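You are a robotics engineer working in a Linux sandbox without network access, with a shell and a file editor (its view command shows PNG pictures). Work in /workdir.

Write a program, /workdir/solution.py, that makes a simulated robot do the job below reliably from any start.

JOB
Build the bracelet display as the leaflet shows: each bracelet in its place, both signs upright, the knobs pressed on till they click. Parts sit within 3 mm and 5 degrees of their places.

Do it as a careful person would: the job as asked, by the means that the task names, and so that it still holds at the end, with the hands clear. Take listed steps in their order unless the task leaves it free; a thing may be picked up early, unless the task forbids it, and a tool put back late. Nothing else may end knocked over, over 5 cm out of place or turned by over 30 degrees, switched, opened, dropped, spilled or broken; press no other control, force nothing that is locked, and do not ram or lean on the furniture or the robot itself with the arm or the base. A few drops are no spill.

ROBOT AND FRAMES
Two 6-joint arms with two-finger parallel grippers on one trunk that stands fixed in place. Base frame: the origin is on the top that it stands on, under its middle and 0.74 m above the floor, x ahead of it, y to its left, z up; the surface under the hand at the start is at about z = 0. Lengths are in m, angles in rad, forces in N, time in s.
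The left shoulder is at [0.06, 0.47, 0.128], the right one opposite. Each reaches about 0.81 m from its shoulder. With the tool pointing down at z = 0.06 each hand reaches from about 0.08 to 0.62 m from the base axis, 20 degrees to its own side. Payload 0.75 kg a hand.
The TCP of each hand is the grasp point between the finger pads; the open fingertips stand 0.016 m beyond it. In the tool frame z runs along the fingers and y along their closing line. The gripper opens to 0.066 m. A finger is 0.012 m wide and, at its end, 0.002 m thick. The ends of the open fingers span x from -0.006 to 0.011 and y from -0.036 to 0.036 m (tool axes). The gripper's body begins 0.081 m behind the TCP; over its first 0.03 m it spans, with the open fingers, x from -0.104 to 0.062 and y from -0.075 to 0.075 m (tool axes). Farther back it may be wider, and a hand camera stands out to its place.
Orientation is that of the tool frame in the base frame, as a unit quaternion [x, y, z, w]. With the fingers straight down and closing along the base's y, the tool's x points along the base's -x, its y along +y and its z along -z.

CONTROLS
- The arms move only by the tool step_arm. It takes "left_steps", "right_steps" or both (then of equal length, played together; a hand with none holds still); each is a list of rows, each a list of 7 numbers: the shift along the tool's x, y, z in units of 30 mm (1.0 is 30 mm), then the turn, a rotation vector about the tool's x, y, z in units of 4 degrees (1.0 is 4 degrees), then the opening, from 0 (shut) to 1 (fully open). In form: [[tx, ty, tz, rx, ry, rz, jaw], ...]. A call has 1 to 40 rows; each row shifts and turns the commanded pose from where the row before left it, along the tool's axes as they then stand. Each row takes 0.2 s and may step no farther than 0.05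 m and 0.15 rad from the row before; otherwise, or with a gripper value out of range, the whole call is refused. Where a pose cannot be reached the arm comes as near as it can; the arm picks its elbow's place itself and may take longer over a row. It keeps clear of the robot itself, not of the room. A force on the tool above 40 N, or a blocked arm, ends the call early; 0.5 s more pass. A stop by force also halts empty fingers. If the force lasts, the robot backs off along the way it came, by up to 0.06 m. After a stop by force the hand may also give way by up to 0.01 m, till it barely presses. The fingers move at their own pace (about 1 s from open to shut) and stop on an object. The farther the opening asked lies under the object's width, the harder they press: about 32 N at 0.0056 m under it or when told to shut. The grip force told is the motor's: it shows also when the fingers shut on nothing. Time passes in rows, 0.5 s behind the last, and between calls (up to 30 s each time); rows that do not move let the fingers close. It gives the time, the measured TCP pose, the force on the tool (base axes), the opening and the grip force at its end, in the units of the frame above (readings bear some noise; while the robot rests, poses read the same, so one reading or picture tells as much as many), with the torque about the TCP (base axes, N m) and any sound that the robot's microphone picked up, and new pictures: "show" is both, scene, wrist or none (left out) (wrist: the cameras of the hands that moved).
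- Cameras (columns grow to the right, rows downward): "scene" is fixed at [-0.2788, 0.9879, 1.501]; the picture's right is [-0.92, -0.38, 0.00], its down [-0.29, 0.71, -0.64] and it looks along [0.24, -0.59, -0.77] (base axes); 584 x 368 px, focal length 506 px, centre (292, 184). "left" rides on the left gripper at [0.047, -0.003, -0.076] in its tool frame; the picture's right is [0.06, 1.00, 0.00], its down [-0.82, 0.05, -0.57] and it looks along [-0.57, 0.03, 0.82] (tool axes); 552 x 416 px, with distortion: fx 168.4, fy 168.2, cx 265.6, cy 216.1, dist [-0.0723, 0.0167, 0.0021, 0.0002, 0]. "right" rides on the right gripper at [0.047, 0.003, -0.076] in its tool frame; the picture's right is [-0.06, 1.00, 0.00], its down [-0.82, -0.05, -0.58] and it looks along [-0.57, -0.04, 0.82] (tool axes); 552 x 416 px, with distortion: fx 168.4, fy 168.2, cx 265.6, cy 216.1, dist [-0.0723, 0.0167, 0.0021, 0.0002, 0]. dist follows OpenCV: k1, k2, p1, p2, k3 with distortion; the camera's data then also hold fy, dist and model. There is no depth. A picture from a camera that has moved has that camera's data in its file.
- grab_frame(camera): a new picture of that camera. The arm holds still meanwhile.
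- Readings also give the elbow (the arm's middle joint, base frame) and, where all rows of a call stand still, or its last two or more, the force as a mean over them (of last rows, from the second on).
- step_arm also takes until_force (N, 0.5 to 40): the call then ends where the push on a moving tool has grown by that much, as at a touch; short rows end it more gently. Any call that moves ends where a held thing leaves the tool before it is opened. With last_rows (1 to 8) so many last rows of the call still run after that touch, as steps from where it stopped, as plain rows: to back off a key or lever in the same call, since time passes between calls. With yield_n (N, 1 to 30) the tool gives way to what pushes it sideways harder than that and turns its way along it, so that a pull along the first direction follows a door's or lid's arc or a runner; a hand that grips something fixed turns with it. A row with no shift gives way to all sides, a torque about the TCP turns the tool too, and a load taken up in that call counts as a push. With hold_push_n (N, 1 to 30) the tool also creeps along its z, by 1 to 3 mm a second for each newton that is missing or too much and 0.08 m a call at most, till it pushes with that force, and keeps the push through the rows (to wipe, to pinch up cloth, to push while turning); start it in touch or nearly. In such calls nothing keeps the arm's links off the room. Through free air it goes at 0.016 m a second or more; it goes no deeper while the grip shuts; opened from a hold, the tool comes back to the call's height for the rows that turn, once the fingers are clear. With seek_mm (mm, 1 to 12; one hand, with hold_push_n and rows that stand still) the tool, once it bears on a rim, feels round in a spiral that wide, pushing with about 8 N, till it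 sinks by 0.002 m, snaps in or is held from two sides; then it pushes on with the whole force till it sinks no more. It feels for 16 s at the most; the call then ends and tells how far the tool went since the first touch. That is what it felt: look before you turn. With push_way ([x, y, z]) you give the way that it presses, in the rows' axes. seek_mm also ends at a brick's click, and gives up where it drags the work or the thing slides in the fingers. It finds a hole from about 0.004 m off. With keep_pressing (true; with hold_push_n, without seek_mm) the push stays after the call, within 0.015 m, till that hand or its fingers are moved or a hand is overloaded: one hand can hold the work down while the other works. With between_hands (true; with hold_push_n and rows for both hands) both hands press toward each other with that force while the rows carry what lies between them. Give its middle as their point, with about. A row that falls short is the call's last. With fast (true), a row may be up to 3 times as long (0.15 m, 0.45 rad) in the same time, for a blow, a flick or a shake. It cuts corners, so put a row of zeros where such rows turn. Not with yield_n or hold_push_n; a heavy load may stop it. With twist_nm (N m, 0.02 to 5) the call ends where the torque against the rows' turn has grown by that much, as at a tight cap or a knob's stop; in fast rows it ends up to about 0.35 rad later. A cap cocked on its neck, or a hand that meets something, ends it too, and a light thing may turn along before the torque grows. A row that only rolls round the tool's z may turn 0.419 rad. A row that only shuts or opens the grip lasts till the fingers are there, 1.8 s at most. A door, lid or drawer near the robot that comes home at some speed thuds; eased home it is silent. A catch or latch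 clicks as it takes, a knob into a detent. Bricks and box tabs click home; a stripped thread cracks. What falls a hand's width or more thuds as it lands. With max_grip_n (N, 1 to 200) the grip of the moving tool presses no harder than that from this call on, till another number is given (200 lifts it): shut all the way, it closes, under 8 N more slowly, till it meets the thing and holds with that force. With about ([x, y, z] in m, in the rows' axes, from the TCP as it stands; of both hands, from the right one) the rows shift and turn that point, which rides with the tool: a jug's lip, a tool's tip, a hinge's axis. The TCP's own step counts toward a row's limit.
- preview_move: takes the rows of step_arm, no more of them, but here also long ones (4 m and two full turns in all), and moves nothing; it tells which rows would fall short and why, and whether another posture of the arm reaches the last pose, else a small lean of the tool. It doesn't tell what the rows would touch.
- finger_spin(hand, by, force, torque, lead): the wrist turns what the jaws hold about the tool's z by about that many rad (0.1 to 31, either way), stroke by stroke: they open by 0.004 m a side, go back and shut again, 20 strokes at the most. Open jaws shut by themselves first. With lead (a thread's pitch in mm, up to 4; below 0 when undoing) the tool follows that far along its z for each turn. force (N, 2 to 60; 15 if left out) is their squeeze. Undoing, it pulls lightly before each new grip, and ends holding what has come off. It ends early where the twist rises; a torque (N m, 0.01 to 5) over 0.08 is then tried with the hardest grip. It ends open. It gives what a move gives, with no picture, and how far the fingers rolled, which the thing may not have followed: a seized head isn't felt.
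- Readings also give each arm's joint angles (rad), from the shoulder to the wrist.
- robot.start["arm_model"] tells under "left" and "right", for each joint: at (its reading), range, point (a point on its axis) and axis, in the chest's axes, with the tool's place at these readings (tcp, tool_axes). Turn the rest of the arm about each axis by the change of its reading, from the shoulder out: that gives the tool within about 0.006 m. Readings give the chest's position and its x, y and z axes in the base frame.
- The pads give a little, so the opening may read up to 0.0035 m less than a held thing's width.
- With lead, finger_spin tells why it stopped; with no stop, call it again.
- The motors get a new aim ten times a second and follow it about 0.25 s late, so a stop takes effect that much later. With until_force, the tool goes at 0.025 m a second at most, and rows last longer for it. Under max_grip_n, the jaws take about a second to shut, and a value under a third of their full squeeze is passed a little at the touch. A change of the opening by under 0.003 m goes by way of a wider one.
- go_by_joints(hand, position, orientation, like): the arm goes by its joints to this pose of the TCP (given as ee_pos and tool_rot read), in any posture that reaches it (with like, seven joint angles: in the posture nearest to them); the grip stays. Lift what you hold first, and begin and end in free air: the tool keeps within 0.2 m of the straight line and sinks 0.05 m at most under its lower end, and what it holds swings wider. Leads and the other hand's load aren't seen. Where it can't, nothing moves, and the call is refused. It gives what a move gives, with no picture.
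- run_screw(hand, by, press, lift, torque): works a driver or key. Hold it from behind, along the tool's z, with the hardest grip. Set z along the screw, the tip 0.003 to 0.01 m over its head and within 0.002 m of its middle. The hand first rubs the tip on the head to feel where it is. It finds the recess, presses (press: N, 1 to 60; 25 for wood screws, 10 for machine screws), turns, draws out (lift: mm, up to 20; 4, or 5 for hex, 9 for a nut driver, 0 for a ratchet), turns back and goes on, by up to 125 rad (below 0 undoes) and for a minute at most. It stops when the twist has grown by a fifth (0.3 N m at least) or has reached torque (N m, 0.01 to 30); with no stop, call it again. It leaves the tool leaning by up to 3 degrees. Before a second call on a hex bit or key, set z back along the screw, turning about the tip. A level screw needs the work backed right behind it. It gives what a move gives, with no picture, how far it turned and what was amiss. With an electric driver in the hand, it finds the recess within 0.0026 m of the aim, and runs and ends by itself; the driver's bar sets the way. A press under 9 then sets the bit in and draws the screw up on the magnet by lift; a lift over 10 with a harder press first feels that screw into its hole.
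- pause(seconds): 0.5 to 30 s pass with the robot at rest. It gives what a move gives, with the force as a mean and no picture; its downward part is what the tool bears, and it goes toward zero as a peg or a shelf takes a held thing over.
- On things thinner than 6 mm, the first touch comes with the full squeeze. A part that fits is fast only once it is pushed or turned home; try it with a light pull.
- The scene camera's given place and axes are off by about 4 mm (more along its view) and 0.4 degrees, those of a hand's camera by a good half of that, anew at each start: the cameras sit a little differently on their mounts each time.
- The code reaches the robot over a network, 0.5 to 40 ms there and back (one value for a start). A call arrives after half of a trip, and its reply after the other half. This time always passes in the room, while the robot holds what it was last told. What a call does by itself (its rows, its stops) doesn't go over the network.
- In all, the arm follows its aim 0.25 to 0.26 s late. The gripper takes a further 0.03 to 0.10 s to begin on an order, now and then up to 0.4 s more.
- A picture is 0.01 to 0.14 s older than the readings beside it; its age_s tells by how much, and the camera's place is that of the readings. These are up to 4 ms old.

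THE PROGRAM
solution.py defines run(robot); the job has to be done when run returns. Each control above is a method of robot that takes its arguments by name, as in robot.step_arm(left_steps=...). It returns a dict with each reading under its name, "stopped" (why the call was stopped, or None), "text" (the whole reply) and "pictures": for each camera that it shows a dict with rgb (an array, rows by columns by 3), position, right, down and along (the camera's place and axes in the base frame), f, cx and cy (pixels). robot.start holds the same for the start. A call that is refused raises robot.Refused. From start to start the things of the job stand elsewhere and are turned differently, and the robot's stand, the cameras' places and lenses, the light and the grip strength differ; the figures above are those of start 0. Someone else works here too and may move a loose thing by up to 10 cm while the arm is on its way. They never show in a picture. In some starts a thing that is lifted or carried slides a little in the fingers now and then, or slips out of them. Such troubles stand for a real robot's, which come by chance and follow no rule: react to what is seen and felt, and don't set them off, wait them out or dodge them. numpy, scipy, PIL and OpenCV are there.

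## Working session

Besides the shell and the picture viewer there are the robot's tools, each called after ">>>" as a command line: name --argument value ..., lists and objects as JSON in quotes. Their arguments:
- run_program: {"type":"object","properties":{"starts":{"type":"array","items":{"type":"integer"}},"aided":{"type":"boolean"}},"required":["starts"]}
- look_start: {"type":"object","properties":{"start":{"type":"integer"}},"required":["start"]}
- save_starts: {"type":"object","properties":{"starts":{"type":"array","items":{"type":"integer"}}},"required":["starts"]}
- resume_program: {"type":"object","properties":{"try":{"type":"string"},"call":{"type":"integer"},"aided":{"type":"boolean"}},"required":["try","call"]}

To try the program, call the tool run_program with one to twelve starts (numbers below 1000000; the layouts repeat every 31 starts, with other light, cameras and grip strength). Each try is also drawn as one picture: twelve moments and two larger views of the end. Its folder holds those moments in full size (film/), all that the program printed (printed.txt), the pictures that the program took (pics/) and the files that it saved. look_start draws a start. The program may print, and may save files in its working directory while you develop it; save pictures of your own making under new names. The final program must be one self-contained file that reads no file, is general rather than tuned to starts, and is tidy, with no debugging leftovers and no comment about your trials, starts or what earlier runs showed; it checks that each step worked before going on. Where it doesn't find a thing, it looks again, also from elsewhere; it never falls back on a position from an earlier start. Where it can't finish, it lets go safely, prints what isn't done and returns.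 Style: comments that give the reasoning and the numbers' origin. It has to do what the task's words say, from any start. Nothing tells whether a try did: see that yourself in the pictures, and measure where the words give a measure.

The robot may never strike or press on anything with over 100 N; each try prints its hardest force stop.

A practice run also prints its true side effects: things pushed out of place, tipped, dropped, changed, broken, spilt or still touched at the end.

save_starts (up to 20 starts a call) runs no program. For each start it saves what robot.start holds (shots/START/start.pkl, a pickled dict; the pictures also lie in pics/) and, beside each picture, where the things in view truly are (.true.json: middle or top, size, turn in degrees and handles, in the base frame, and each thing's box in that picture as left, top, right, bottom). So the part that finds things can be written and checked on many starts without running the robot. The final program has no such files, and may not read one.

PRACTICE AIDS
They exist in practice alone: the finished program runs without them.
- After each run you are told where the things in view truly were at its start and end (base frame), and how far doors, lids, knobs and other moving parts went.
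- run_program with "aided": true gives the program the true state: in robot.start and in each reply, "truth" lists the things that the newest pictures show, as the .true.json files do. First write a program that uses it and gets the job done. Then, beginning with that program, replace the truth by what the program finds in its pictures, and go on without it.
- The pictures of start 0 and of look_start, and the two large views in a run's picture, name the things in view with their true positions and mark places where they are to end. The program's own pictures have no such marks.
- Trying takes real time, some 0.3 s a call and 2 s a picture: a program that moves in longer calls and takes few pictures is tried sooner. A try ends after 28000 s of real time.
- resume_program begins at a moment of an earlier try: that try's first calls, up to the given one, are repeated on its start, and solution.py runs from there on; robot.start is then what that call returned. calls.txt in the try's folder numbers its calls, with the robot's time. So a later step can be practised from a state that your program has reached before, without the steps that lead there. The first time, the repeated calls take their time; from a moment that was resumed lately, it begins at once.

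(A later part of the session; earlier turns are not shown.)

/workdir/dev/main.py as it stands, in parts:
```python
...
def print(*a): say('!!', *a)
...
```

>>> run_program --starts '[210,211,212,213,214,215,216,217,218,219,220,221]'

```text
start 210: the program ran to its end; ended at 723 s after 612 calls; force stops 0; side effects: none; picture: runs/043_start210/film.png
truly, at the start (base frame, m): display base middle [0.315, -0.097, 0.022], turned -90.0 degrees; display roll middle [0.479, 0.04, 0.049], turned 23.0 degrees; display roll middle [0.247, -0.416, 0.049], turned -122.0 degrees; purple bracelet middle [0.136, -0.253, 0.009], turned 69.0 degrees; teal bracelet middle [0.167, 0.121, 0.009], turned -130.0 degrees; pink bracelet middle [0.468, -0.272, 0.009], turned -101.0 degrees; yellow bracelet middle [0.49, 0.199, 0.009], turned -19.0 degrees; white bracelet middle [0.371, 0.115, 0.009], turned 47.0 degrees; grey bracelet middle [0.363, -0.427, 0.009], turned 92.0 degrees; top bar middle [0.12, -0.08, 0.017], turned 120.0 degrees; header sign middle [0.326, -0.299, 0.035], turned -72.0 degrees; price sign middle [0.269, -0.318, 0.03], turned -72.0 degrees; brass knob middle [0.458, -0.049, 0.011], turned 64.0 degrees; brass knob middle [0.171, 0.204, 0.011], turned -90.0 degrees; sign holder middle [0.298, -0.308, 0.01], turned -72.0 degrees; hand crank middle [0.404, 0.32, 0.031], turned -180.0 degrees
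truly, at the end (base frame, m): display base middle [0.315, -0.096, 0.022], turned -90.0 degrees; display roll middle [0.329, -0.033, 0.071], turned -43.0 degrees; display roll middle [0.33, -0.157, 0.071], turned -118.0 degrees; purple bracelet middle [0.327, -0.036, 0.031], turned -154.0 degrees; teal bracelet middle [0.327, -0.157, 0.031], turned 155.0 degrees; pink bracelet middle [0.327, -0.033, 0.049], turned 180.0 degrees; yellow bracelet middle [0.327, -0.157, 0.049], turned 180.0 degrees; white bracelet middle [0.325, -0.032, 0.067], turned 155.0 degrees; grey bracelet middle [0.328, -0.16, 0.067], turned -155.0 degrees; top bar middle [0.33, -0.095, 0.11], turned 90.0 degrees; header sign middle [0.33, -0.094, 0.135], turned 90.0 degrees; price sign middle [0.271, -0.096, 0.042], turned 90.0 degrees; brass knob middle [0.33, -0.157, 0.121], turned 61.0 degrees; brass knob middle [0.329, -0.033, 0.121], turned -14.0 degrees; cover plate middle [0.26, 0.397, 0.013], turned -90.0 degrees; cord hook middle [0.39, 0.475, 0.029], turned -90.0 degrees
The display is built.

start 211: the program ran to its end; ended at 877 s after 750 calls; force stops 0; side effects: none; picture: runs/043_start211/film.png
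truly, at the start (base frame, m): display base middle [0.355, -0.104, 0.022], turned -92.0 degrees; display roll middle [0.389, 0.237, 0.049], turned -72.0 degrees; display roll middle [0.573, -0.401, 0.049], turned 162.0 degrees; purple bracelet middle [0.134, -0.233, 0.009], turned 158.0 degrees; teal bracelet middle [0.058, 0.104, 0.009], turned -166.0 degrees; pink bracelet middle [0.474, -0.196, 0.009], turned -75.0 degrees; yellow bracelet middle [0.394, 0.094, 0.009], turned 26.0 degrees; white bracelet middle [0.236, 0.094, 0.009], turned -88.0 degrees; grey bracelet middle [0.417, -0.362, 0.009], turned -61.0 degrees; top bar middle [0.162, -0.028, 0.017], turned -38.0 degrees; header sign middle [0.259, -0.397, 0.035], turned -107.0 degrees; price sign middle [0.202, -0.379, 0.03], turned -107.0 degrees; brass knob middle [0.406, 0.177, 0.011], turned 163.0 degrees; brass knob middle [0.309, 0.265, 0.011], turned 133.0 degrees; bar rest middle [0.174, -0.021, 0.006], turned -89.0 degrees; hand crank middle [0.404, 0.32, 0.031], turned -180.0 degrees
truly, at the end (base frame, m): display base middle [0.355, -0.104, 0.022], turned -92.0 degrees; display roll middle [0.371, -0.043, 0.071], turned -49.0 degrees; display roll middle [0.367, -0.167, 0.071], turned 163.0 degrees; purple bracelet middle [0.368, -0.044, 0.031], turned -157.0 degrees; teal bracelet middle [0.364, -0.165, 0.031], turned 153.0 degrees; pink bracelet middle [0.368, -0.043, 0.049], turned 178.0 degrees; yellow bracelet middle [0.364, -0.167, 0.049], turned 178.0 degrees; white bracelet middle [0.369, -0.042, 0.067], turned 154.0 degrees; grey bracelet middle [0.364, -0.168, 0.067], turned -157.0 degrees; top bar middle [0.369, -0.105, 0.11], turned -92.0 degrees; header sign middle [0.369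, -0.104, 0.135], turned 88.0 degrees; price sign middle [0.311, -0.104, 0.042], turned 88.0 degrees; brass knob middle [0.367, -0.167, 0.121], turned -142.0 degrees; brass knob middle [0.371, -0.043, 0.121], turned -44.0 degrees; cover plate middle [0.26, 0.397, 0.013], turned -90.0 degrees; sign holder middle [0.231, -0.388, 0.01], turned -107.0 degrees
teal bracelet: the fingers are held up
The display is built.

start 212: the program ran to its end; ended at 902 s after 815 calls; force stops 0; side effects: none; picture: runs/043_start212/film.png
truly, at the start (base frame, m): display base middle [0.342, -0.091, 0.022], turned -91.0 degrees; display roll middle [0.43, 0.079, 0.049], turned -123.0 degrees; display roll middle [0.197, -0.266, 0.049], turned 164.0 degrees; purple bracelet middle [0.091, -0.24, 0.009], turned -144.0 degrees; teal bracelet middle [0.099, 0.238, 0.009], turned -139.0 degrees; pink bracelet middle [0.476, -0.301, 0.009], turned -3.0 degrees; yellow bracelet middle [0.507, 0.231, 0.009], turned 61.0 degrees; white bracelet middle [0.039, 0.107, 0.009], turned -100.0 degrees; grey bracelet middle [0.278, -0.288, 0.009], turned -78.0 degrees; top bar middle [0.125, -0.058, 0.01], turned -127.0 degrees; header sign middle [0.37, -0.396, 0.035], turned -85.0 degrees; price sign middle [0.31, -0.402, 0.03], turned -85.0 degrees; brass knob middle [0.244, 0.158, 0.011], turned -65.0 degrees; brass knob middle [0.374, 0.224, 0.011], turned -49.0 degrees; sign holder middle [0.34, -0.399, 0.01], turned -85.0 degrees; hand crank middle [0.404, 0.32, 0.031], turned -180.0 degrees
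truly, at the end (base frame, m): display base middle [0.343, -0.092, 0.022], turned -90.0 degrees; display roll middle [0.358, -0.03, 0.071], turned -136.0 degrees; display roll middle [0.357, -0.153, 0.071], turned 169.0 degrees; purple bracelet middle [0.355, -0.031, 0.031], turned -155.0 degrees; teal bracelet middle [0.355, -0.151, 0.031], turned 155.0 degrees; pink bracelet middle [0.354, -0.03, 0.049], turned -179.0 degrees; yellow bracelet middle [0.354, -0.154, 0.049], turned -180.0 degrees; white bracelet middle [0.353, -0.029, 0.067], turned 155.0 degrees; grey bracelet middle [0.353, -0.155, 0.067], turned -155.0 degrees; top bar middle [0.357, -0.091, 0.11], turned 90.0 degrees; header sign middle [0.357, -0.09, 0.135], turned 90.0 degrees; price sign middle [0.299, -0.093, 0.042], turned 89.0 degrees; brass knob middle [0.357, -0.153, 0.121], turned -49.0 degrees; brass knob middle [0.358, -0.03, 0.121], turned 7.0 degrees; cover plate middle [0.26, 0.397, 0.013], turned -90.0 degrees; sign holder middle [0.338, -0.4, 0.01], turned -85.0 degrees
The display is built.

start 213: the program ran to its end; ended at 783 s after 668 calls; force stops 0; side effects: none; picture: runs/043_start213/film.png
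truly, at the start (base frame, m): display base middle [0.355, -0.027, 0.022], turned 85.0 degrees; display roll middle [0.265, 0.197, 0.049], turned -77.0 degrees; display roll middle [0.237, -0.188, 0.049], turned 147.0 degrees; purple bracelet middle [0.128, -0.215, 0.009], turned 21.0 degrees; teal bracelet middle [0.169, 0.138, 0.009], turned 115.0 degrees; pink bracelet middle [0.379, -0.334, 0.009], turned -8.0 degrees; yellow bracelet middle [0.571, 0.184, 0.009], turned 1.0 degrees; white bracelet middle [0.401, 0.206, 0.009], turned -178.0 degrees; grey bracelet middle [0.519, -0.345, 0.009], turned 5.0 degrees; top bar middle [0.129, -0.024, 0.01], turned -44.0 degrees; header sign middle [0.221, -0.366, 0.035], turned -72.0 degrees; price sign middle [0.164, -0.385, 0.03], turned -72.0 degrees; brass knob middle [0.494, -0.082, 0.011], turned -77.0 degrees; brass knob middle [0.474, 0.079, 0.011], turned 158.0 degrees; hand crank middle [0.404, 0.32, 0.031], turned -180.0 degrees; bar rest middle [0.224, -0.069, 0.006], turned -71.0 degrees
truly, at the end (base frame, m): display base middle [0.355, -0.027, 0.022], turned 85.0 degrees; display roll middle [0.346, 0.036, 0.071], turned 137.0 degrees; display roll middle [0.336, -0.088, 0.071], turned -43.0 degrees; purple bracelet middle [0.339, -0.087, 0.031], turned 20.0 degrees; teal bracelet middle [0.348, 0.034, 0.031], turned -30.0 degrees; pink bracelet middle [0.338, -0.089, 0.049], turned -4.0 degrees; yellow bracelet middle [0.348, 0.035, 0.049], turned -4.0 degrees; white bracelet middle [0.338, -0.09, 0.067], turned -30.0 degrees; grey bracelet middle [0.349, 0.036, 0.067], turned 20.0 degrees; top bar middle [0.342, -0.026, 0.11], turned -95.0 degrees; header sign middle [0.342, -0.026, 0.135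], turned -95.0 degrees; price sign middle [0.399, -0.03, 0.042], turned 85.0 degrees; brass knob middle [0.336, -0.088, 0.121], turned -58.0 degrees; brass knob middle [0.346, 0.036, 0.121], turned 154.0 degrees; cover plate middle [0.26, 0.397, 0.013], turned -90.0 degrees; sign holder middle [0.194, -0.374, 0.01], turned -72.0 degrees
The display is built.

start 214: the program ran to its end; ended at 778 s after 659 calls; force stops 0; side effects: none; picture: runs/043_start214/film.png
truly, at the start (base frame, m): display base middle [0.334, -0.179, 0.022], turned -93.0 degrees; display roll middle [0.295, 0.154, 0.049], turned -35.0 degrees; display roll middle [0.277, -0.496, 0.049], turned -148.0 degrees; purple bracelet middle [0.53, -0.486, 0.009], turned 21.0 degrees; teal bracelet middle [0.189, 0.004, 0.009], turned 108.0 degrees; pink bracelet middle [0.473, -0.263, 0.009], turned -81.0 degrees; yellow bracelet middle [0.471, 0.04, 0.009], turned -159.0 degrees; white bracelet middle [0.333, 0.04, 0.009], turned 95.0 degrees; grey bracelet middle [0.387, -0.395, 0.009], turned 13.0 degrees; top bar middle [0.133, -0.198, 0.01], turned 101.0 degrees; header sign middle [0.177, -0.375, 0.035], turned -120.0 degrees; price sign middle [0.125, -0.345, 0.03], turned -120.0 degrees; brass knob middle [0.24, 0.099, 0.011], turned -110.0 degrees; brass knob middle [0.233, -0.067, 0.011], turned 1.0 degrees; bar rest middle [0.21, -0.18, 0.006], turned -90.0 degrees; sign holder middle [0.151, -0.36, 0.01], turned -120.0 degrees
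truly, at the end (base frame, m): display base middle [0.334, -0.179, 0.022], turned -93.0 degrees; display roll middle [0.351, -0.118, 0.071], turned -14.0 degrees; display roll middle [0.345, -0.242, 0.071], turned -145.0 degrees; purple bracelet middle [0.348, -0.119, 0.031], turned -158.0 degrees; teal bracelet middle [0.342, -0.24, 0.031], turned 152.0 degrees; pink bracelet middle [0.348, -0.118, 0.049], turned 177.0 degrees; yellow bracelet middle [0.342, -0.242, 0.049], turned 177.0 degrees; white bracelet middle [0.348, -0.118, 0.067], turned 152.0 degrees; grey bracelet middle [0.341, -0.243, 0.067], turned -159.0 degrees; top bar middle [0.347, -0.18, 0.11], turned 87.0 degrees; header sign middle [0.347, -0.18, 0.135], turned 87.0 degrees; price sign middle [0.29, -0.178, 0.042], turned 87.0 degrees; brass knob middle [0.351, -0.118, 0.121], turned -109.0 degrees; brass knob middle [0.345, -0.242, 0.121], turned 24.0 degrees; twister base middle [0.315, 0.54, 0.029], turned -90.0 degrees; cord hook middle [0.39, 0.375, 0.029], turned -90.0 degrees
top bar: no grasp is in reach and clear
The display is built.

start 215: the program ran to its end; ended at 711 s after 629 calls; force stops 0; side effects: none; picture: runs/043_start215/film.png
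truly, at the start (base frame, m): display base middle [0.37, -0.079, 0.022], turned -89.0 degrees; display roll middle [0.22, 0.206, 0.049], turned 88.0 degrees; display roll middle [0.368, -0.479, 0.049], turned -40.0 degrees; purple bracelet middle [0.232, -0.227, 0.009], turned -58.0 degrees; teal bracelet middle [0.136, 0.092, 0.009], turned -72.0 degrees; pink bracelet middle [0.379, -0.29, 0.009], turned 44.0 degrees; yellow bracelet middle [0.413, 0.114, 0.009], turned -6.0 degrees; white bracelet middle [0.313, 0.167, 0.009], turned -22.0 degrees; grey bracelet middle [0.112, -0.26, 0.009], turned -9.0 degrees; top bar middle [0.162, -0.033, 0.013], turned -2.0 degrees; header sign middle [0.29, -0.36, 0.035], turned -90.0 degrees; price sign middle [0.23, -0.36, 0.03], turned -90.0 degrees; brass knob middle [0.221, 0.049, 0.011], turned -174.0 degrees; brass knob middle [0.06, 0.056, 0.011], turned -9.0 degrees; sign holder middle [0.26, -0.36, 0.01], turned -90.0 degrees; hand crank middle [0.404, 0.32, 0.031], turned -180.0 degrees
truly, at the end (base frame, m): display base middle [0.37, -0.079, 0.022], turned -89.0 degrees; display roll middle [0.382, -0.017, 0.071], turned 115.0 degrees; display roll middle [0.385, -0.141, 0.071], turned -35.0 degrees; purple bracelet middle [0.38, -0.019, 0.031], turned -153.0 degrees; teal bracelet middle [0.383, -0.141, 0.031], turned 155.0 degrees; pink bracelet middle [0.38, -0.018, 0.049], turned -179.0 degrees; yellow bracelet middle [0.382, -0.142, 0.049], turned -179.0 degrees; white bracelet middle [0.379, -0.015, 0.067], turned 155.0 degrees; grey bracelet middle [0.383, -0.142, 0.067], turned -154.0 degrees; top bar middle [0.384, -0.079, 0.11], turned -89.0 degrees; header sign middle [0.383, -0.079, 0.135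], turned 91.0 degrees; price sign middle [0.326, -0.081, 0.042], turned 91.0 degrees; brass knob middle [0.385, -0.141, 0.121], turned -176.0 degrees; brass knob middle [0.382, -0.017, 0.121], turned 46.0 degrees; cover plate middle [0.26, 0.397, 0.013], turned -90.0 degrees; cord hook middle [0.39, 0.475, 0.029], turned -90.0 degrees
The display is built.

start 216: the program ran to its end; ended at 783 s after 678 calls; force stops 0; side effects: none; picture: runs/043_start216/film.png
truly, at the start (base frame, m): display base middle [0.376, -0.086, 0.022], turned -99.0 degrees; display roll middle [0.433, 0.259, 0.049], turned -14.0 degrees; purple bracelet middle [0.097, -0.331, 0.009], turned -69.0 degrees; teal bracelet middle [0.133, -0.013, 0.009], turned 178.0 degrees; pink bracelet middle [0.349, -0.299, 0.009], turned 171.0 degrees; yellow bracelet middle [0.434, 0.132, 0.009], turned 111.0 degrees; white bracelet middle [0.255, 0.217, 0.009], turned -83.0 degrees; grey bracelet middle [0.583, -0.424, 0.009], turned -164.0 degrees; top bar middle [0.219, -0.103, 0.022], turned 80.0 degrees; header sign middle [0.262, -0.313, 0.035], turned -92.0 degrees; price sign middle [0.203, -0.31, 0.03], turned -92.0 degrees; brass knob middle [0.084, 0.053, 0.011], turned 141.0 degrees; brass knob middle [0.358, 0.106, 0.011], turned 61.0 degrees; sign holder middle [0.233, -0.312, 0.01], turned -92.0 degrees; bar rest middle [0.232, -0.141, 0.006], turned -70.0 degrees; leaflet middle [0.608, -0.017, 0.133], turned -92.0 degrees
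truly, at the end (base frame, m): display base middle [0.376, -0.087, 0.022], turned -99.0 degrees; display roll middle [0.399, -0.027, 0.071], turned -19.0 degrees; display roll middle [0.38, -0.151, 0.071], turned -114.0 degrees; purple bracelet middle [0.397, -0.029, 0.031], turned -165.0 degrees; teal bracelet middle [0.377, -0.148, 0.031], turned 146.0 degrees; pink bracelet middle [0.397, -0.027, 0.049], turned 171.0 degrees; yellow bracelet middle [0.377, -0.149, 0.049], turned 171.0 degrees; white bracelet middle [0.397, -0.026, 0.067], turned 146.0 degrees; grey bracelet middle [0.376, -0.151, 0.067], turned -164.0 degrees; top bar middle [0.39, -0.089, 0.11], turned -99.0 degrees; header sign middle [0.39, -0.088, 0.135], turned 80.0 degrees; price sign middle [0.333, -0.078, 0.042], turned 81.0 degrees; brass knob middle [0.38, -0.151, 0.121], turned 42.0 degrees; brass knob middle [0.399, -0.027, 0.121], turned 96.0 degrees; cover plate middle [0.26, 0.397, 0.013], turned -90.0 degrees; cord hook middle [0.39, 0.475, 0.029], turned -90.0 degrees
The display is built.

start 217: the program ran to its end; ended at 829 s after 698 calls; force stops 0; side effects: none; picture: runs/043_start217/film.png
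truly, at the start (base frame, m): display base middle [0.36, -0.08, 0.022], turned -90.0 degrees; display roll middle [0.28, 0.149, 0.049], turned 65.0 degrees; display roll middle [0.48, -0.207, 0.049], turned -15.0 degrees; purple bracelet middle [0.018, -0.137, 0.009], turned -16.0 degrees; teal bracelet middle [0.471, 0.236, 0.009], turned -14.0 degrees; pink bracelet middle [0.482, -0.449, 0.009], turned 26.0 degrees; yellow bracelet middle [0.455, 0.115, 0.009], turned -117.0 degrees; white bracelet middle [0.174, 0.138, 0.009], turned -90.0 degrees; grey bracelet middle [0.36, -0.272, 0.009], turned 23.0 degrees; top bar middle [0.2, -0.119, 0.019], turned 149.0 degrees; header sign middle [0.211, -0.382, 0.035], turned -115.0 degrees; price sign middle [0.156, -0.357, 0.03], turned -115.0 degrees; brass knob middle [0.354, 0.223, 0.011], turned -119.0 degrees; brass knob middle [0.237, 0.022, 0.011], turned 61.0 degrees; hand crank middle [0.404, 0.32, 0.031], turned -180.0 degrees; bar rest middle [0.193, -0.1, 0.006], turned -78.0 degrees
truly, at the end (base frame, m): display base middle [0.36, -0.08, 0.022], turned -90.0 degrees; display roll middle [0.373, -0.017, 0.071], turned 96.0 degrees; display roll middle [0.374, -0.142, 0.071], turned -16.0 degrees; purple bracelet middle [0.37, -0.019, 0.031], turned -154.0 degrees; teal bracelet middle [0.372, -0.141, 0.031], turned 155.0 degrees; pink bracelet middle [0.37, -0.018, 0.049], turned -180.0 degrees; yellow bracelet middle [0.371, -0.142, 0.049], turned 180.0 degrees; white bracelet middle [0.371, -0.018, 0.067], turned 152.0 degrees; grey bracelet middle [0.372, -0.142, 0.067], turned -155.0 degrees; top bar middle [0.374, -0.079, 0.11], turned 90.0 degrees; header sign middle [0.374, -0.079, 0.135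], turned 90.0 degrees; price sign middle [0.316, -0.08, 0.042], turned 90.0 degrees; brass knob middle [0.373, -0.017, 0.121], turned -60.0 degrees; brass knob middle [0.374, -0.142, 0.121], turned 92.0 degrees; cover plate middle [0.26, 0.397, 0.013], turned -90.0 degrees; cord hook middle [0.39, 0.475, 0.029], turned -90.0 degrees
top bar: it isn't where it was
The display is built.

start 218: the program ran to its end; ended at 848 s after 763 calls; force stops 0; side effects: none; picture: runs/043_start218/film.png
truly, at the start (base frame, m): display base middle [0.36, -0.08, 0.022], turned -90.0 degrees; display roll middle [0.331, 0.099, 0.049], turned -128.0 degrees; display roll middle [0.395, -0.488, 0.049], turned -115.0 degrees; purple bracelet middle [0.204, -0.208, 0.009], turned 177.0 degrees; teal bracelet middle [0.152, 0.125, 0.009], turned 76.0 degrees; pink bracelet middle [0.312, -0.274, 0.009], turned 80.0 degrees; yellow bracelet middle [0.363, 0.236, 0.009], turned -69.0 degrees; white bracelet middle [0.464, 0.107, 0.009], turned -1.0 degrees; grey bracelet middle [0.262, -0.474, 0.009], turned -71.0 degrees; top bar middle [0.162, -0.035, 0.02], turned 94.0 degrees; header sign middle [0.197, -0.332, 0.035], turned -113.0 degrees; price sign middle [0.142, -0.309, 0.03], turned -113.0 degrees; brass knob middle [0.522, 0.169, 0.011], turned 114.0 degrees; brass knob middle [0.468, 0.032, 0.011], turned 40.0 degrees; bar rest middle [0.196, -0.089, 0.006], turned -66.0 degrees; hand crank middle [0.404, 0.32, 0.031], turned -180.0 degrees
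truly, at the end (base frame, m): display base middle [0.36, -0.08, 0.022], turned -90.0 degrees; display roll middle [0.374, -0.018, 0.071], turned -111.0 degrees; display roll middle [0.374, -0.142, 0.071], turned -111.0 degrees; purple bracelet middle [0.371, -0.02, 0.031], turned -155.0 degrees; teal bracelet middle [0.371, -0.141, 0.031], turned 155.0 degrees; pink bracelet middle [0.371, -0.019, 0.049], turned 180.0 degrees; yellow bracelet middle [0.371, -0.143, 0.049], turned 180.0 degrees; white bracelet middle [0.371, -0.018, 0.067], turned 155.0 degrees; grey bracelet middle [0.371, -0.143, 0.067], turned -155.0 degrees; top bar middle [0.374, -0.079, 0.11], turned -90.0 degrees; header sign middle [0.374, -0.079, 0.135], turned 90.0 degrees; price sign middle [0.316, -0.08, 0.042], turned 90.0 degrees; brass knob middle [0.374, -0.018, 0.121], turned 43.0 degrees; brass knob middle [0.374, -0.142, 0.121], turned -114.0 degrees; cover plate middle [0.26, 0.397, 0.013], turned -90.0 degrees; cord hook middle [0.39, 0.475, 0.029], turned -90.0 degrees
The display is built.

start 219: the program ran to its end; ended at 712 s after 616 calls; force stops 0; side effects: none; picture: runs/043_start219/film.png
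truly, at the start (base frame, m): display base middle [0.36, -0.08, 0.022], turned -90.0 degrees; display roll middle [0.366, 0.209, 0.049], turned 172.0 degrees; display roll middle [0.475, -0.104, 0.049], turned 64.0 degrees; purple bracelet middle [0.074, -0.25, 0.009], turned 64.0 degrees; teal bracelet middle [0.17, 0.088, 0.009], turned 51.0 degrees; pink bracelet middle [0.187, -0.211, 0.009], turned -85.0 degrees; yellow bracelet middle [0.499, 0.211, 0.009], turned -175.0 degrees; white bracelet middle [0.422, 0.104, 0.009], turned -105.0 degrees; grey bracelet middle [0.34, -0.269, 0.009], turned 3.0 degrees; top bar middle [0.15, -0.103, 0.019], turned -17.0 degrees; header sign middle [0.27, -0.388, 0.035], turned -102.0 degrees; price sign middle [0.212, -0.376, 0.03], turned -102.0 degrees; brass knob middle [0.305, 0.244, 0.011], turned -178.0 degrees; brass knob middle [0.192, 0.194, 0.011], turned 84.0 degrees; bar rest middle [0.184, -0.059, 0.006], turned -69.0 degrees; hand crank middle [0.404, 0.32, 0.031], turned -180.0 degrees
truly, at the end (base frame, m): display base middle [0.36, -0.08, 0.022], turned -90.0 degrees; display roll middle [0.374, -0.018, 0.071], turned -177.0 degrees; display roll middle [0.374, -0.142, 0.071], turned 58.0 degrees; purple bracelet middle [0.371, -0.02, 0.031], turned -155.0 degrees; teal bracelet middle [0.371, -0.141, 0.031], turned 155.0 degrees; pink bracelet middle [0.372, -0.018, 0.049], turned 180.0 degrees; yellow bracelet middle [0.372, -0.141, 0.049], turned -180.0 degrees; white bracelet middle [0.371, -0.018, 0.067], turned 154.0 degrees; grey bracelet middle [0.371, -0.143, 0.067], turned -155.0 degrees; top bar middle [0.373, -0.079, 0.11], turned -90.0 degrees; header sign middle [0.373, -0.079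, 0.135], turned 90.0 degrees; price sign middle [0.316, -0.081, 0.042], turned 90.0 degrees; brass knob middle [0.374, -0.018, 0.121], turned -91.0 degrees; brass knob middle [0.374, -0.142, 0.121], turned 80.0 degrees; sign holder middle [0.24, -0.382, 0.01], turned -102.0 degrees; cover plate middle [0.26, 0.397, 0.013], turned -90.0 degrees
The display is built.

start 220: the program ran to its end; ended at 715 s after 597 calls; force stops 0; side effects: none; picture: runs/043_start220/film.png
truly, at the start (base frame, m): display base middle [0.329, -0.089, 0.022], turned -84.0 degrees; display roll middle [0.222, 0.217, 0.049], turned -112.0 degrees; display roll middle [0.396, -0.26, 0.049], turned -112.0 degrees; purple bracelet middle [0.331, -0.434, 0.009], turned -174.0 degrees; teal bracelet middle [0.078, 0.119, 0.009], turned -17.0 degrees; pink bracelet middle [0.052, -0.219, 0.009], turned -169.0 degrees; yellow bracelet middle [0.422, 0.236, 0.009], turned 167.0 degrees; white bracelet middle [0.184, 0.094, 0.009], turned -127.0 degrees; grey bracelet middle [0.21, -0.285, 0.009], turned 164.0 degrees; top bar middle [0.153, -0.136, 0.022], turned -169.0 degrees; header sign middle [0.239, -0.398, 0.035], turned -66.0 degrees; price sign middle [0.185, -0.423, 0.03], turned -66.0 degrees; brass knob middle [0.1, 0.024, 0.011], turned -13.0 degrees; brass knob middle [0.143, 0.004, 0.011], turned 83.0 degrees; leaflet middle [0.581, -0.116, 0.133], turned -89.0 degrees; bar rest middle [0.164, -0.091, 0.006], turned -92.0 degrees
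truly, at the end (base frame, m): display base middle [0.329, -0.088, 0.022], turned -84.0 degrees; display roll middle [0.336, -0.025, 0.071], turned -70.0 degrees; display roll middle [0.349, -0.149, 0.071], turned -115.0 degrees; purple bracelet middle [0.334, -0.028, 0.031], turned -149.0 degrees; teal bracelet middle [0.347, -0.147, 0.031], turned 161.0 degrees; pink bracelet middle [0.334, -0.026, 0.049], turned -174.0 degrees; yellow bracelet middle [0.347, -0.149, 0.049], turned -173.0 degrees; white bracelet middle [0.333, -0.026, 0.067], turned 161.0 degrees; grey bracelet middle [0.345, -0.149, 0.067], turned -149.0 degrees; top bar middle [0.343, -0.087, 0.11], turned -84.0 degrees; header sign middle [0.343, -0.086, 0.135], turned 96.0 degrees; price sign middle [0.285, -0.092, 0.042], turned 96.0 degrees; brass knob middle [0.336, -0.025, 0.121], turned -80.0 degrees; brass knob middle [0.349, -0.149, 0.121], turned 86.0 degrees; cord hook middle [0.34, 0.425, 0.029], turned -90.0 degrees; sign holder middle [0.212, -0.411, 0.01], turned -66.0 degrees
yellow bracelet: it has been moved
The display is built.

start 221: the program ran to its end; ended at 705 s after 601 calls; force stops 0; side effects: none; picture: runs/043_start221/film.png
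truly, at the start (base frame, m): display base middle [0.36, -0.08, 0.022], turned -90.0 degrees; display roll middle [0.449, 0.222, 0.049], turned -43.0 degrees; display roll middle [0.502, -0.41, 0.049], turned 95.0 degrees; purple bracelet middle [0.405, -0.41, 0.009], turned 94.0 degrees; teal bracelet middle [0.215, 0.06, 0.009], turned 73.0 degrees; pink bracelet middle [0.411, -0.256, 0.009], turned -167.0 degrees; yellow bracelet middle [0.463, 0.102, 0.009], turned 123.0 degrees; white bracelet middle [0.136, 0.208, 0.009], turned 43.0 degrees; grey bracelet middle [0.21, -0.206, 0.009], turned 23.0 degrees; top bar middle [0.474, -0.105, 0.01], turned 71.0 degrees; header sign middle [0.297, -0.384, 0.035], turned -79.0 degrees; price sign middle [0.238, -0.396, 0.03], turned -79.0 degrees; brass knob middle [0.322, 0.139, 0.011], turned 57.0 degrees; brass knob middle [0.134, 0.028, 0.011], turned -180.0 degrees; bar rest middle [0.21, -0.08, 0.006], turned -90.0 degrees; sign holder middle [0.267, -0.39, 0.01], turned -79.0 degrees
truly, at the end (base frame, m): display base middle [0.36, -0.08, 0.022], turned -90.0 degrees; display roll middle [0.374, -0.018, 0.071], turned -44.0 degrees; display roll middle [0.374, -0.142, 0.071], turned 102.0 degrees; purple bracelet middle [0.37, -0.02, 0.031], turned -153.0 degrees; teal bracelet middle [0.372, -0.141, 0.031], turned 155.0 degrees; pink bracelet middle [0.371, -0.018, 0.049], turned -180.0 degrees; yellow bracelet middle [0.371, -0.142, 0.049], turned 179.0 degrees; white bracelet middle [0.372, -0.018, 0.067], turned 155.0 degrees; grey bracelet middle [0.371, -0.144, 0.067], turned -155.0 degrees; top bar middle [0.374, -0.079, 0.11], turned 90.0 degrees; header sign middle [0.374, -0.08, 0.135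], turned 90.0 degrees; price sign middle [0.316, -0.081, 0.042], turned 90.0 degrees; brass knob middle [0.374, -0.018, 0.121], turned 105.0 degrees; brass knob middle [0.374, -0.142, 0.121], turned 124.0 degrees; cover plate middle [0.26, 0.397, 0.013], turned -90.0 degrees; sign holder middle [0.265, -0.391, 0.01], turned -79.0 degrees
The display is built.
```

```bash
cd /workdir && cmp solution.py tmp/solution_043.py && python3 dev/judge.py <<'E'
210|315 -96 -90|329 -33 330 -157|327 -36 -154 327 -157 155 327 -33 180 327 -157 180 325 -32 155 328 -160 -155|330 -95|330 -94 135 90|271 -96 42 90
211|355 -104 -92|371 -43 367 -167|368 -44 -157 364 -165 153 368 -43 178 364 -167 178 369 -42 154 364 -168 -157|369 -105|369 -104 135 88|311 -104 42 88
212|343 -92 -90|358 -30 357 -153|355 -31 -155 355 -151 155 354 -30 -179 354 -154 -180 353 -29 155 353 -155 -155|357 -91|357 -90 135 90|299 -93 42 89
213|355 -27 85|346 36 336 -88|339 -87 20 348 34 -30 338 -89 -4 348 35 -4 338 -90 -30 349 36 20|342 -26|342 -26 135 -95|399 -30 42 85
214|334 -179 -93|351 -118 345 -242|348 -119 -158 342 -240 152 348 -118 177 342 -242 177 348 -118 152 341 -243 -159|347 -180|347 -180 135 87|290 -178 42 87
215|370 -79 -89|382 -17 385 -141|380 -19 -153 383 -141 155 380 -18 -179 382 -142 -179 379 -15 155 383 -142 -154|384 -79|383 -79 135 91|326 -81 42 91
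216|376 -87 -99|399 -27 380 -151|397 -29 -165 377 -148 146 397 -27 171 377 -149 171 397 -26 146 376 -151 -164|390 -89|390 -88 135 80|333 -78 42 81
217|360 -80 -90|373 -17 374 -142|370 -19 -154 372 -141 155 370 -18 -180 371 -142 180 371 -18 152 372 -142 -155|374 -79|374 -79 135 90|316 -80 42 90
218|360 -80 -90|374 -18 374 -142|371 -20 -155 371 -141 155 371 -19 180 371 -143 180 371 -18 155 371 -143 -155|374 -79|374 -79 135 90|316 -80 42 90
219|360 -80 -90|374 -18 374 -142|371 -20 -155 371 -141 155 372 -18 180 372 -141 -180 371 -18 154 371 -143 -155|373 -79|373 -79 135 90|316 -81 42 90
220|329 -88 -84|336 -25 349 -149|334 -28 -149 347 -147 161 334 -26 -174 347 -149 -173 333 -26 161 345 -149 -149|343 -87|343 -86 135 96|285 -92 42 96
221|360 -80 -90|374 -18 374 -142|370 -20 -153 372 -141 155 371 -18 -180 371 -142 179 372 -18 155 371 -144 -155|374 -79|374 -80 135 90|316 -81 42 90
E
for d in runs/043_*; do echo "$d: $(tr '\n' ';' < $d/printed.txt)"; done; ls runs/043_start210/film
```

```text
210 ok   rings 1.4/1 0.8/0 1.1/0 0.7/0 1.3/0 1.7/0 | rolls,bar,head,price 1.0/0 1.4/0 1.4/0 2.2/0 0.5/0
211 ok   rings 0.3/0 0.4/0 0.4/0 0.4/0 0.8/1 0.2/0 | rolls,bar,head,price 0.5/0 0.6/0 0.5/0 0.5/0 1.6/0
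212 ok   rings 0.3/0 1.4/0 0.5/1 0.5/0 1.8/0 1.3/0 | rolls,bar,head,price 1.0/0 1.0/0 1.0/0 2.0/0 1.1/-1
213 ok   rings 0.4/0 1.0/0 1.3/1 1.5/1 0.8/0 1.0/0 | rolls,bar,head,price 0.6/0 0.5/0 1.0/0 1.0/0 0.9/0
214 ok   rings 0.3/0 0.5/0 0.3/0 0.4/0 1.6/0 1.1/-1 | rolls,bar,head,price 0.3/0 0.4/0 1.0/0 1.0/0 1.4/0
215 ok   rings 0.8/1 1.6/-1 1.2/0 1.1/0 1.0/-1 0.7/0 | rolls,bar,head,price 0.9/0 0.3/0 0.2/0 1.0/0 1.3/0
216 ok   rings 1.0/-1 1.2/0 0.7/0 1.2/0 0.3/0 1.3/0 | rolls,bar,head,price 1.1/0 0.6/0 0.3/0 1.2/-1 2.3/0
217 ok   rings 0.8/1 0.8/0 0.7/0 0.0/0 1.9/-3 1.5/0 | rolls,bar,head,price 1.4/0 0.0/0 1.0/0 1.0/0 0.5/0
218 ok   rings 0.8/0 0.4/0 1.0/0 1.0/0 1.3/0 0.4/0 | rolls,bar,head,price 0.0/0 0.0/0 1.0/0 1.0/0 0.5/0
219 ok   rings 0.8/0 0.4/0 1.0/0 1.4/0 1.3/-1 0.4/0 | rolls,bar,head,price 0.0/0 0.0/0 1.4/0 1.4/0 1.1/0
220 ok   rings 1.6/0 0.9/0 1.1/0 0.8/1 2.1/0 2.0/0 | rolls,bar,head,price 0.5/0 0.9/0 0.5/0 0.5/0 0.7/0
221 ok   rings 1.5/2 0.8/0 0.0/0 0.1/-1 1.5/0 0.8/0 | rolls,bar,head,price 0.0/0 0.0/0 1.0/0 0.0/0 1.1/0
runs/043_start210: The display is built.;
runs/043_start211: teal bracelet: the fingers are held up;The display is built.;
runs/043_start212: The display is built.;
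runs/043_start213: The display is built.;
runs/043_start214: top bar: no grasp is in reach and clear;The display is built.;
runs/043_start215: The display is built.;
runs/043_start216: The display is built.;
runs/043_start217: top bar: it isn't where it was;The display is built.;
runs/043_start218: The display is built.;
runs/043_start219: The display is built.;
runs/043_start220: yellow bracelet: it has been moved;The display is built.;
runs/043_start221: The display is built.;
00_0s.png
01_26s.png
02_73s.png
03_98s.png
04_126s.png
05_179s.png
06_229s.png
07_318s.png
08_397s.png
09_493s.png
10_681s.png
11_723s.png
```

```bash
cd /workdir && python3 - <<'E'
import cv2,numpy as np,glob
ims=[]
for s in (213,217):
    im=cv2.imread(f'runs/043_start{s}/film.png'); print(im.shape)
    h=im.shape[0]; ims.append(im[int(h*0.6):])
cv2.imwrite('tmp/a.png',np.vstack(ims))
E
sed -n 1,110p src/20_pictures.py; cat runs/041_start166/pics/488_right.json
```

```text
(1000, 1280, 3)
(1000, 1280, 3)


# ------------------------------------------------------------------ pictures

WORK_AREA = np.array([[-0.08, -0.60], [0.68, 0.40]])      # the part of the table that the hands can reach


def grid(low, high, cell):
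    """Points (rows: y, columns: x) that cover a rectangle of the table."""
    x, y = np.meshgrid(np.arange(low[0], high[0], cell), np.arange(low[1], high[1], cell))
    return np.stack([x, y, 0 * x], -1)


def sample(image, pixels, way=cv2.INTER_LINEAR):
    pixels = pixels.astype(np.float32)
    return cv2.remap(image, pixels[..., 0], pixels[..., 1], way, borderMode=cv2.BORDER_REPLICATE)


class Paint:
    """Ranges of brightness, redness and yellowness (see View.colour); several ranges are alternatives."""

    SOFTNESS = np.float32([0.2, 0.05, 0.06])

    def __init__(self, *ranges, rough=False, fringe=0.2):
        """fringe: by so many pixels its edges may all seem to lie inside or outside of the true ones."""
        self.ranges, self.rough, self.fringe = np.float32(ranges), rough, fringe

    def match(self, colour, shade=0):
        best = 0
        for low, high in self.ranges.transpose(0, 2, 1):
            beyond = (colour - np.clip(colour, low - np.float32([shade, 0, 0]), high)) / self.SOFTNESS
            best = np.maximum(best, np.exp(-0.5 * (beyond ** 2).sum(-1)))
        return best

    def map(self, view, shade=0):
        """How well each pixel matches, if it may be darker by so much. Braided cord is rough: its brightness varies by 4 %
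        or more, the table's by 1 %."""
        colour = view.colour(view.rgb)
        if not self.rough:
            return self.match(colour, shade)
        smooth = cv2.GaussianBlur(colour, (0, 0), 1.5)
        roughness = cv2.GaussianBlur(np.abs(colour - smooth)[..., 0], (0, 0), 1.2)
        return self.match(smooth, shade) * np.clip(roughness / 0.02 - 0.75, 0, 1)


class View:
    """A hand camera's picture, with its lens and its camera's pose (x right, y down, z along the view)."""

    TONES = np.float32([[1 / 3, 1, 0.5], [1 / 3, -1, 0.5], [1 / 3, 0, -1]])      # brightness, redness and yellowness from RGB

    def __init__(self, picture, arm):
        self.rgb = np.asarray(picture["rgb"])
        self.focal = np.array([picture["f"], picture["fy"]])
        self.centre = np.array([picture["cx"], picture["cy"]])
        self.dist = np.array(picture["dist"], float)
        self.arm, self.joints, self.opening = arm, arm.joints.copy(), arm.opening
        self.update()
        # Most of the work area is bare table: its colour, out of the shadows, tells exposure and colour cast.
        pixels = self.project(grid(*WORK_AREA, 0.015).reshape(-1, 3))
        seen = self.read(self.rgb, pixels[self.shows(pixels)]).astype(np.float32)
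        seen = seen[np.argsort(seen.sum(1))][len(seen) // 2:len(seen) * 9 // 10]
        self.white = np.median(seen, axis=0) if len(seen) else np.float32([200, 200, 200])

    def update(self):
        """Take the camera's pose from the arm's calibration, and mask the fingers."""
        self.tool = self.arm.tool(self.joints)
        self.pose = self.tool @ self.arm.mount
        self.hidden = 255 * cv2.dilate(self.mask(fingers(self.opening), self.tool), np.ones((5, 5), np.uint8))
        self.hidden[-30:] = 255      # the palm may show along the lower border
        self.covers = {}
        return self

    def colour(self, rgb):
        """Brightness, redness and yellowness: logarithms of the ratios to the table, whose colour is thus (0, 0, 0)."""
        logs = np.log(np.maximum(rgb, 0) / self.white + np.float32(0.05)) - np.float32(0.05)
        return logs @ self.TONES

    def project(self, points):
        p = (points - self.pose[:3, 3]) @ self.pose[:3, :3]
        # Points far outside the picture, or behind the camera, are held at three focal lengths.
        z = np.maximum(p[..., 2], np.hypot(p[..., 0], p[..., 1]) / 3 + 1e-9)
        x, y = p[..., 0] / z, p[..., 1] / z
        r2 = x * x + y * y
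        k1, k2, p1, p2, k3 = self.dist
        a = 1 + r2 * (k1 + r2 * (k2 + r2 * k3))
        return np.stack([x * a + 2 * p1 * x * y + p2 * (r2 + 2 * x * x),
                         y * a + 2 * p2 * x * y + p1 * (r2 + 2 * y * y)], -1) * self.focal + self.centre

    def read(self, image, pixels):
        height, width = self.rgb.shape[:2]
        at = np.clip(np.rint(pixels).astype(int), 0, [width - 1, height - 1])
        return image[at[..., 1], at[..., 0]]

    def shows(self, pixels, hidden=None, heights=0.0):
        """Whether what lies at these pixels, at these heights, is in sight (see covered)."""
        height, width = self.rgb.shape[:2]
        inside = ((pixels >= 3) & (pixels <= [width - 4, height - 4])).all(-1)
        return inside & (self.read(self.hidden if hidden is None else hidden, pixels) <= np.clip(heights / MM + 1.5, 0, 254))

    def rims(self, pieces, pose, spacing):
        """For each piece, points round its silhouette, so many pixels apart, and the rim's direction there."""
        eye = apply(inverse(pose), self.pose[:3, 3])
        for piece in pieces:
            rays = unit(piece - eye)
            x, y, z = ahead = unit(rays.sum(0))
            across = np.array([[-z, 0, x], [x * y, -x * x - z * z, y * z]])
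            plane = np.float32(rays @ across.T / np.maximum(rays @ ahead, 1e-3)[:, None])
            corners = cv2.convexHull(plane, returnPoints=False)[:, 0]
            if cv2.contourArea(plane[corners], oriented=True) < 0:
                corners = corners[::-1]
{"position": [0.3064, -0.1526, 0.2097], "right": [-0.8055, 0.592, -0.0255], "down": [0.4171, 0.5969, 0.6853], "along": [0.4209, 0.5414, -0.7278], "f": 168.4, "cx": 265.6, "cy": 216.1, "fy": 168.2, "dist": [-0.0723, 0.0167, 0.0021, 0.0002, 0], "model": "radial", "age_s": 0.021}
```

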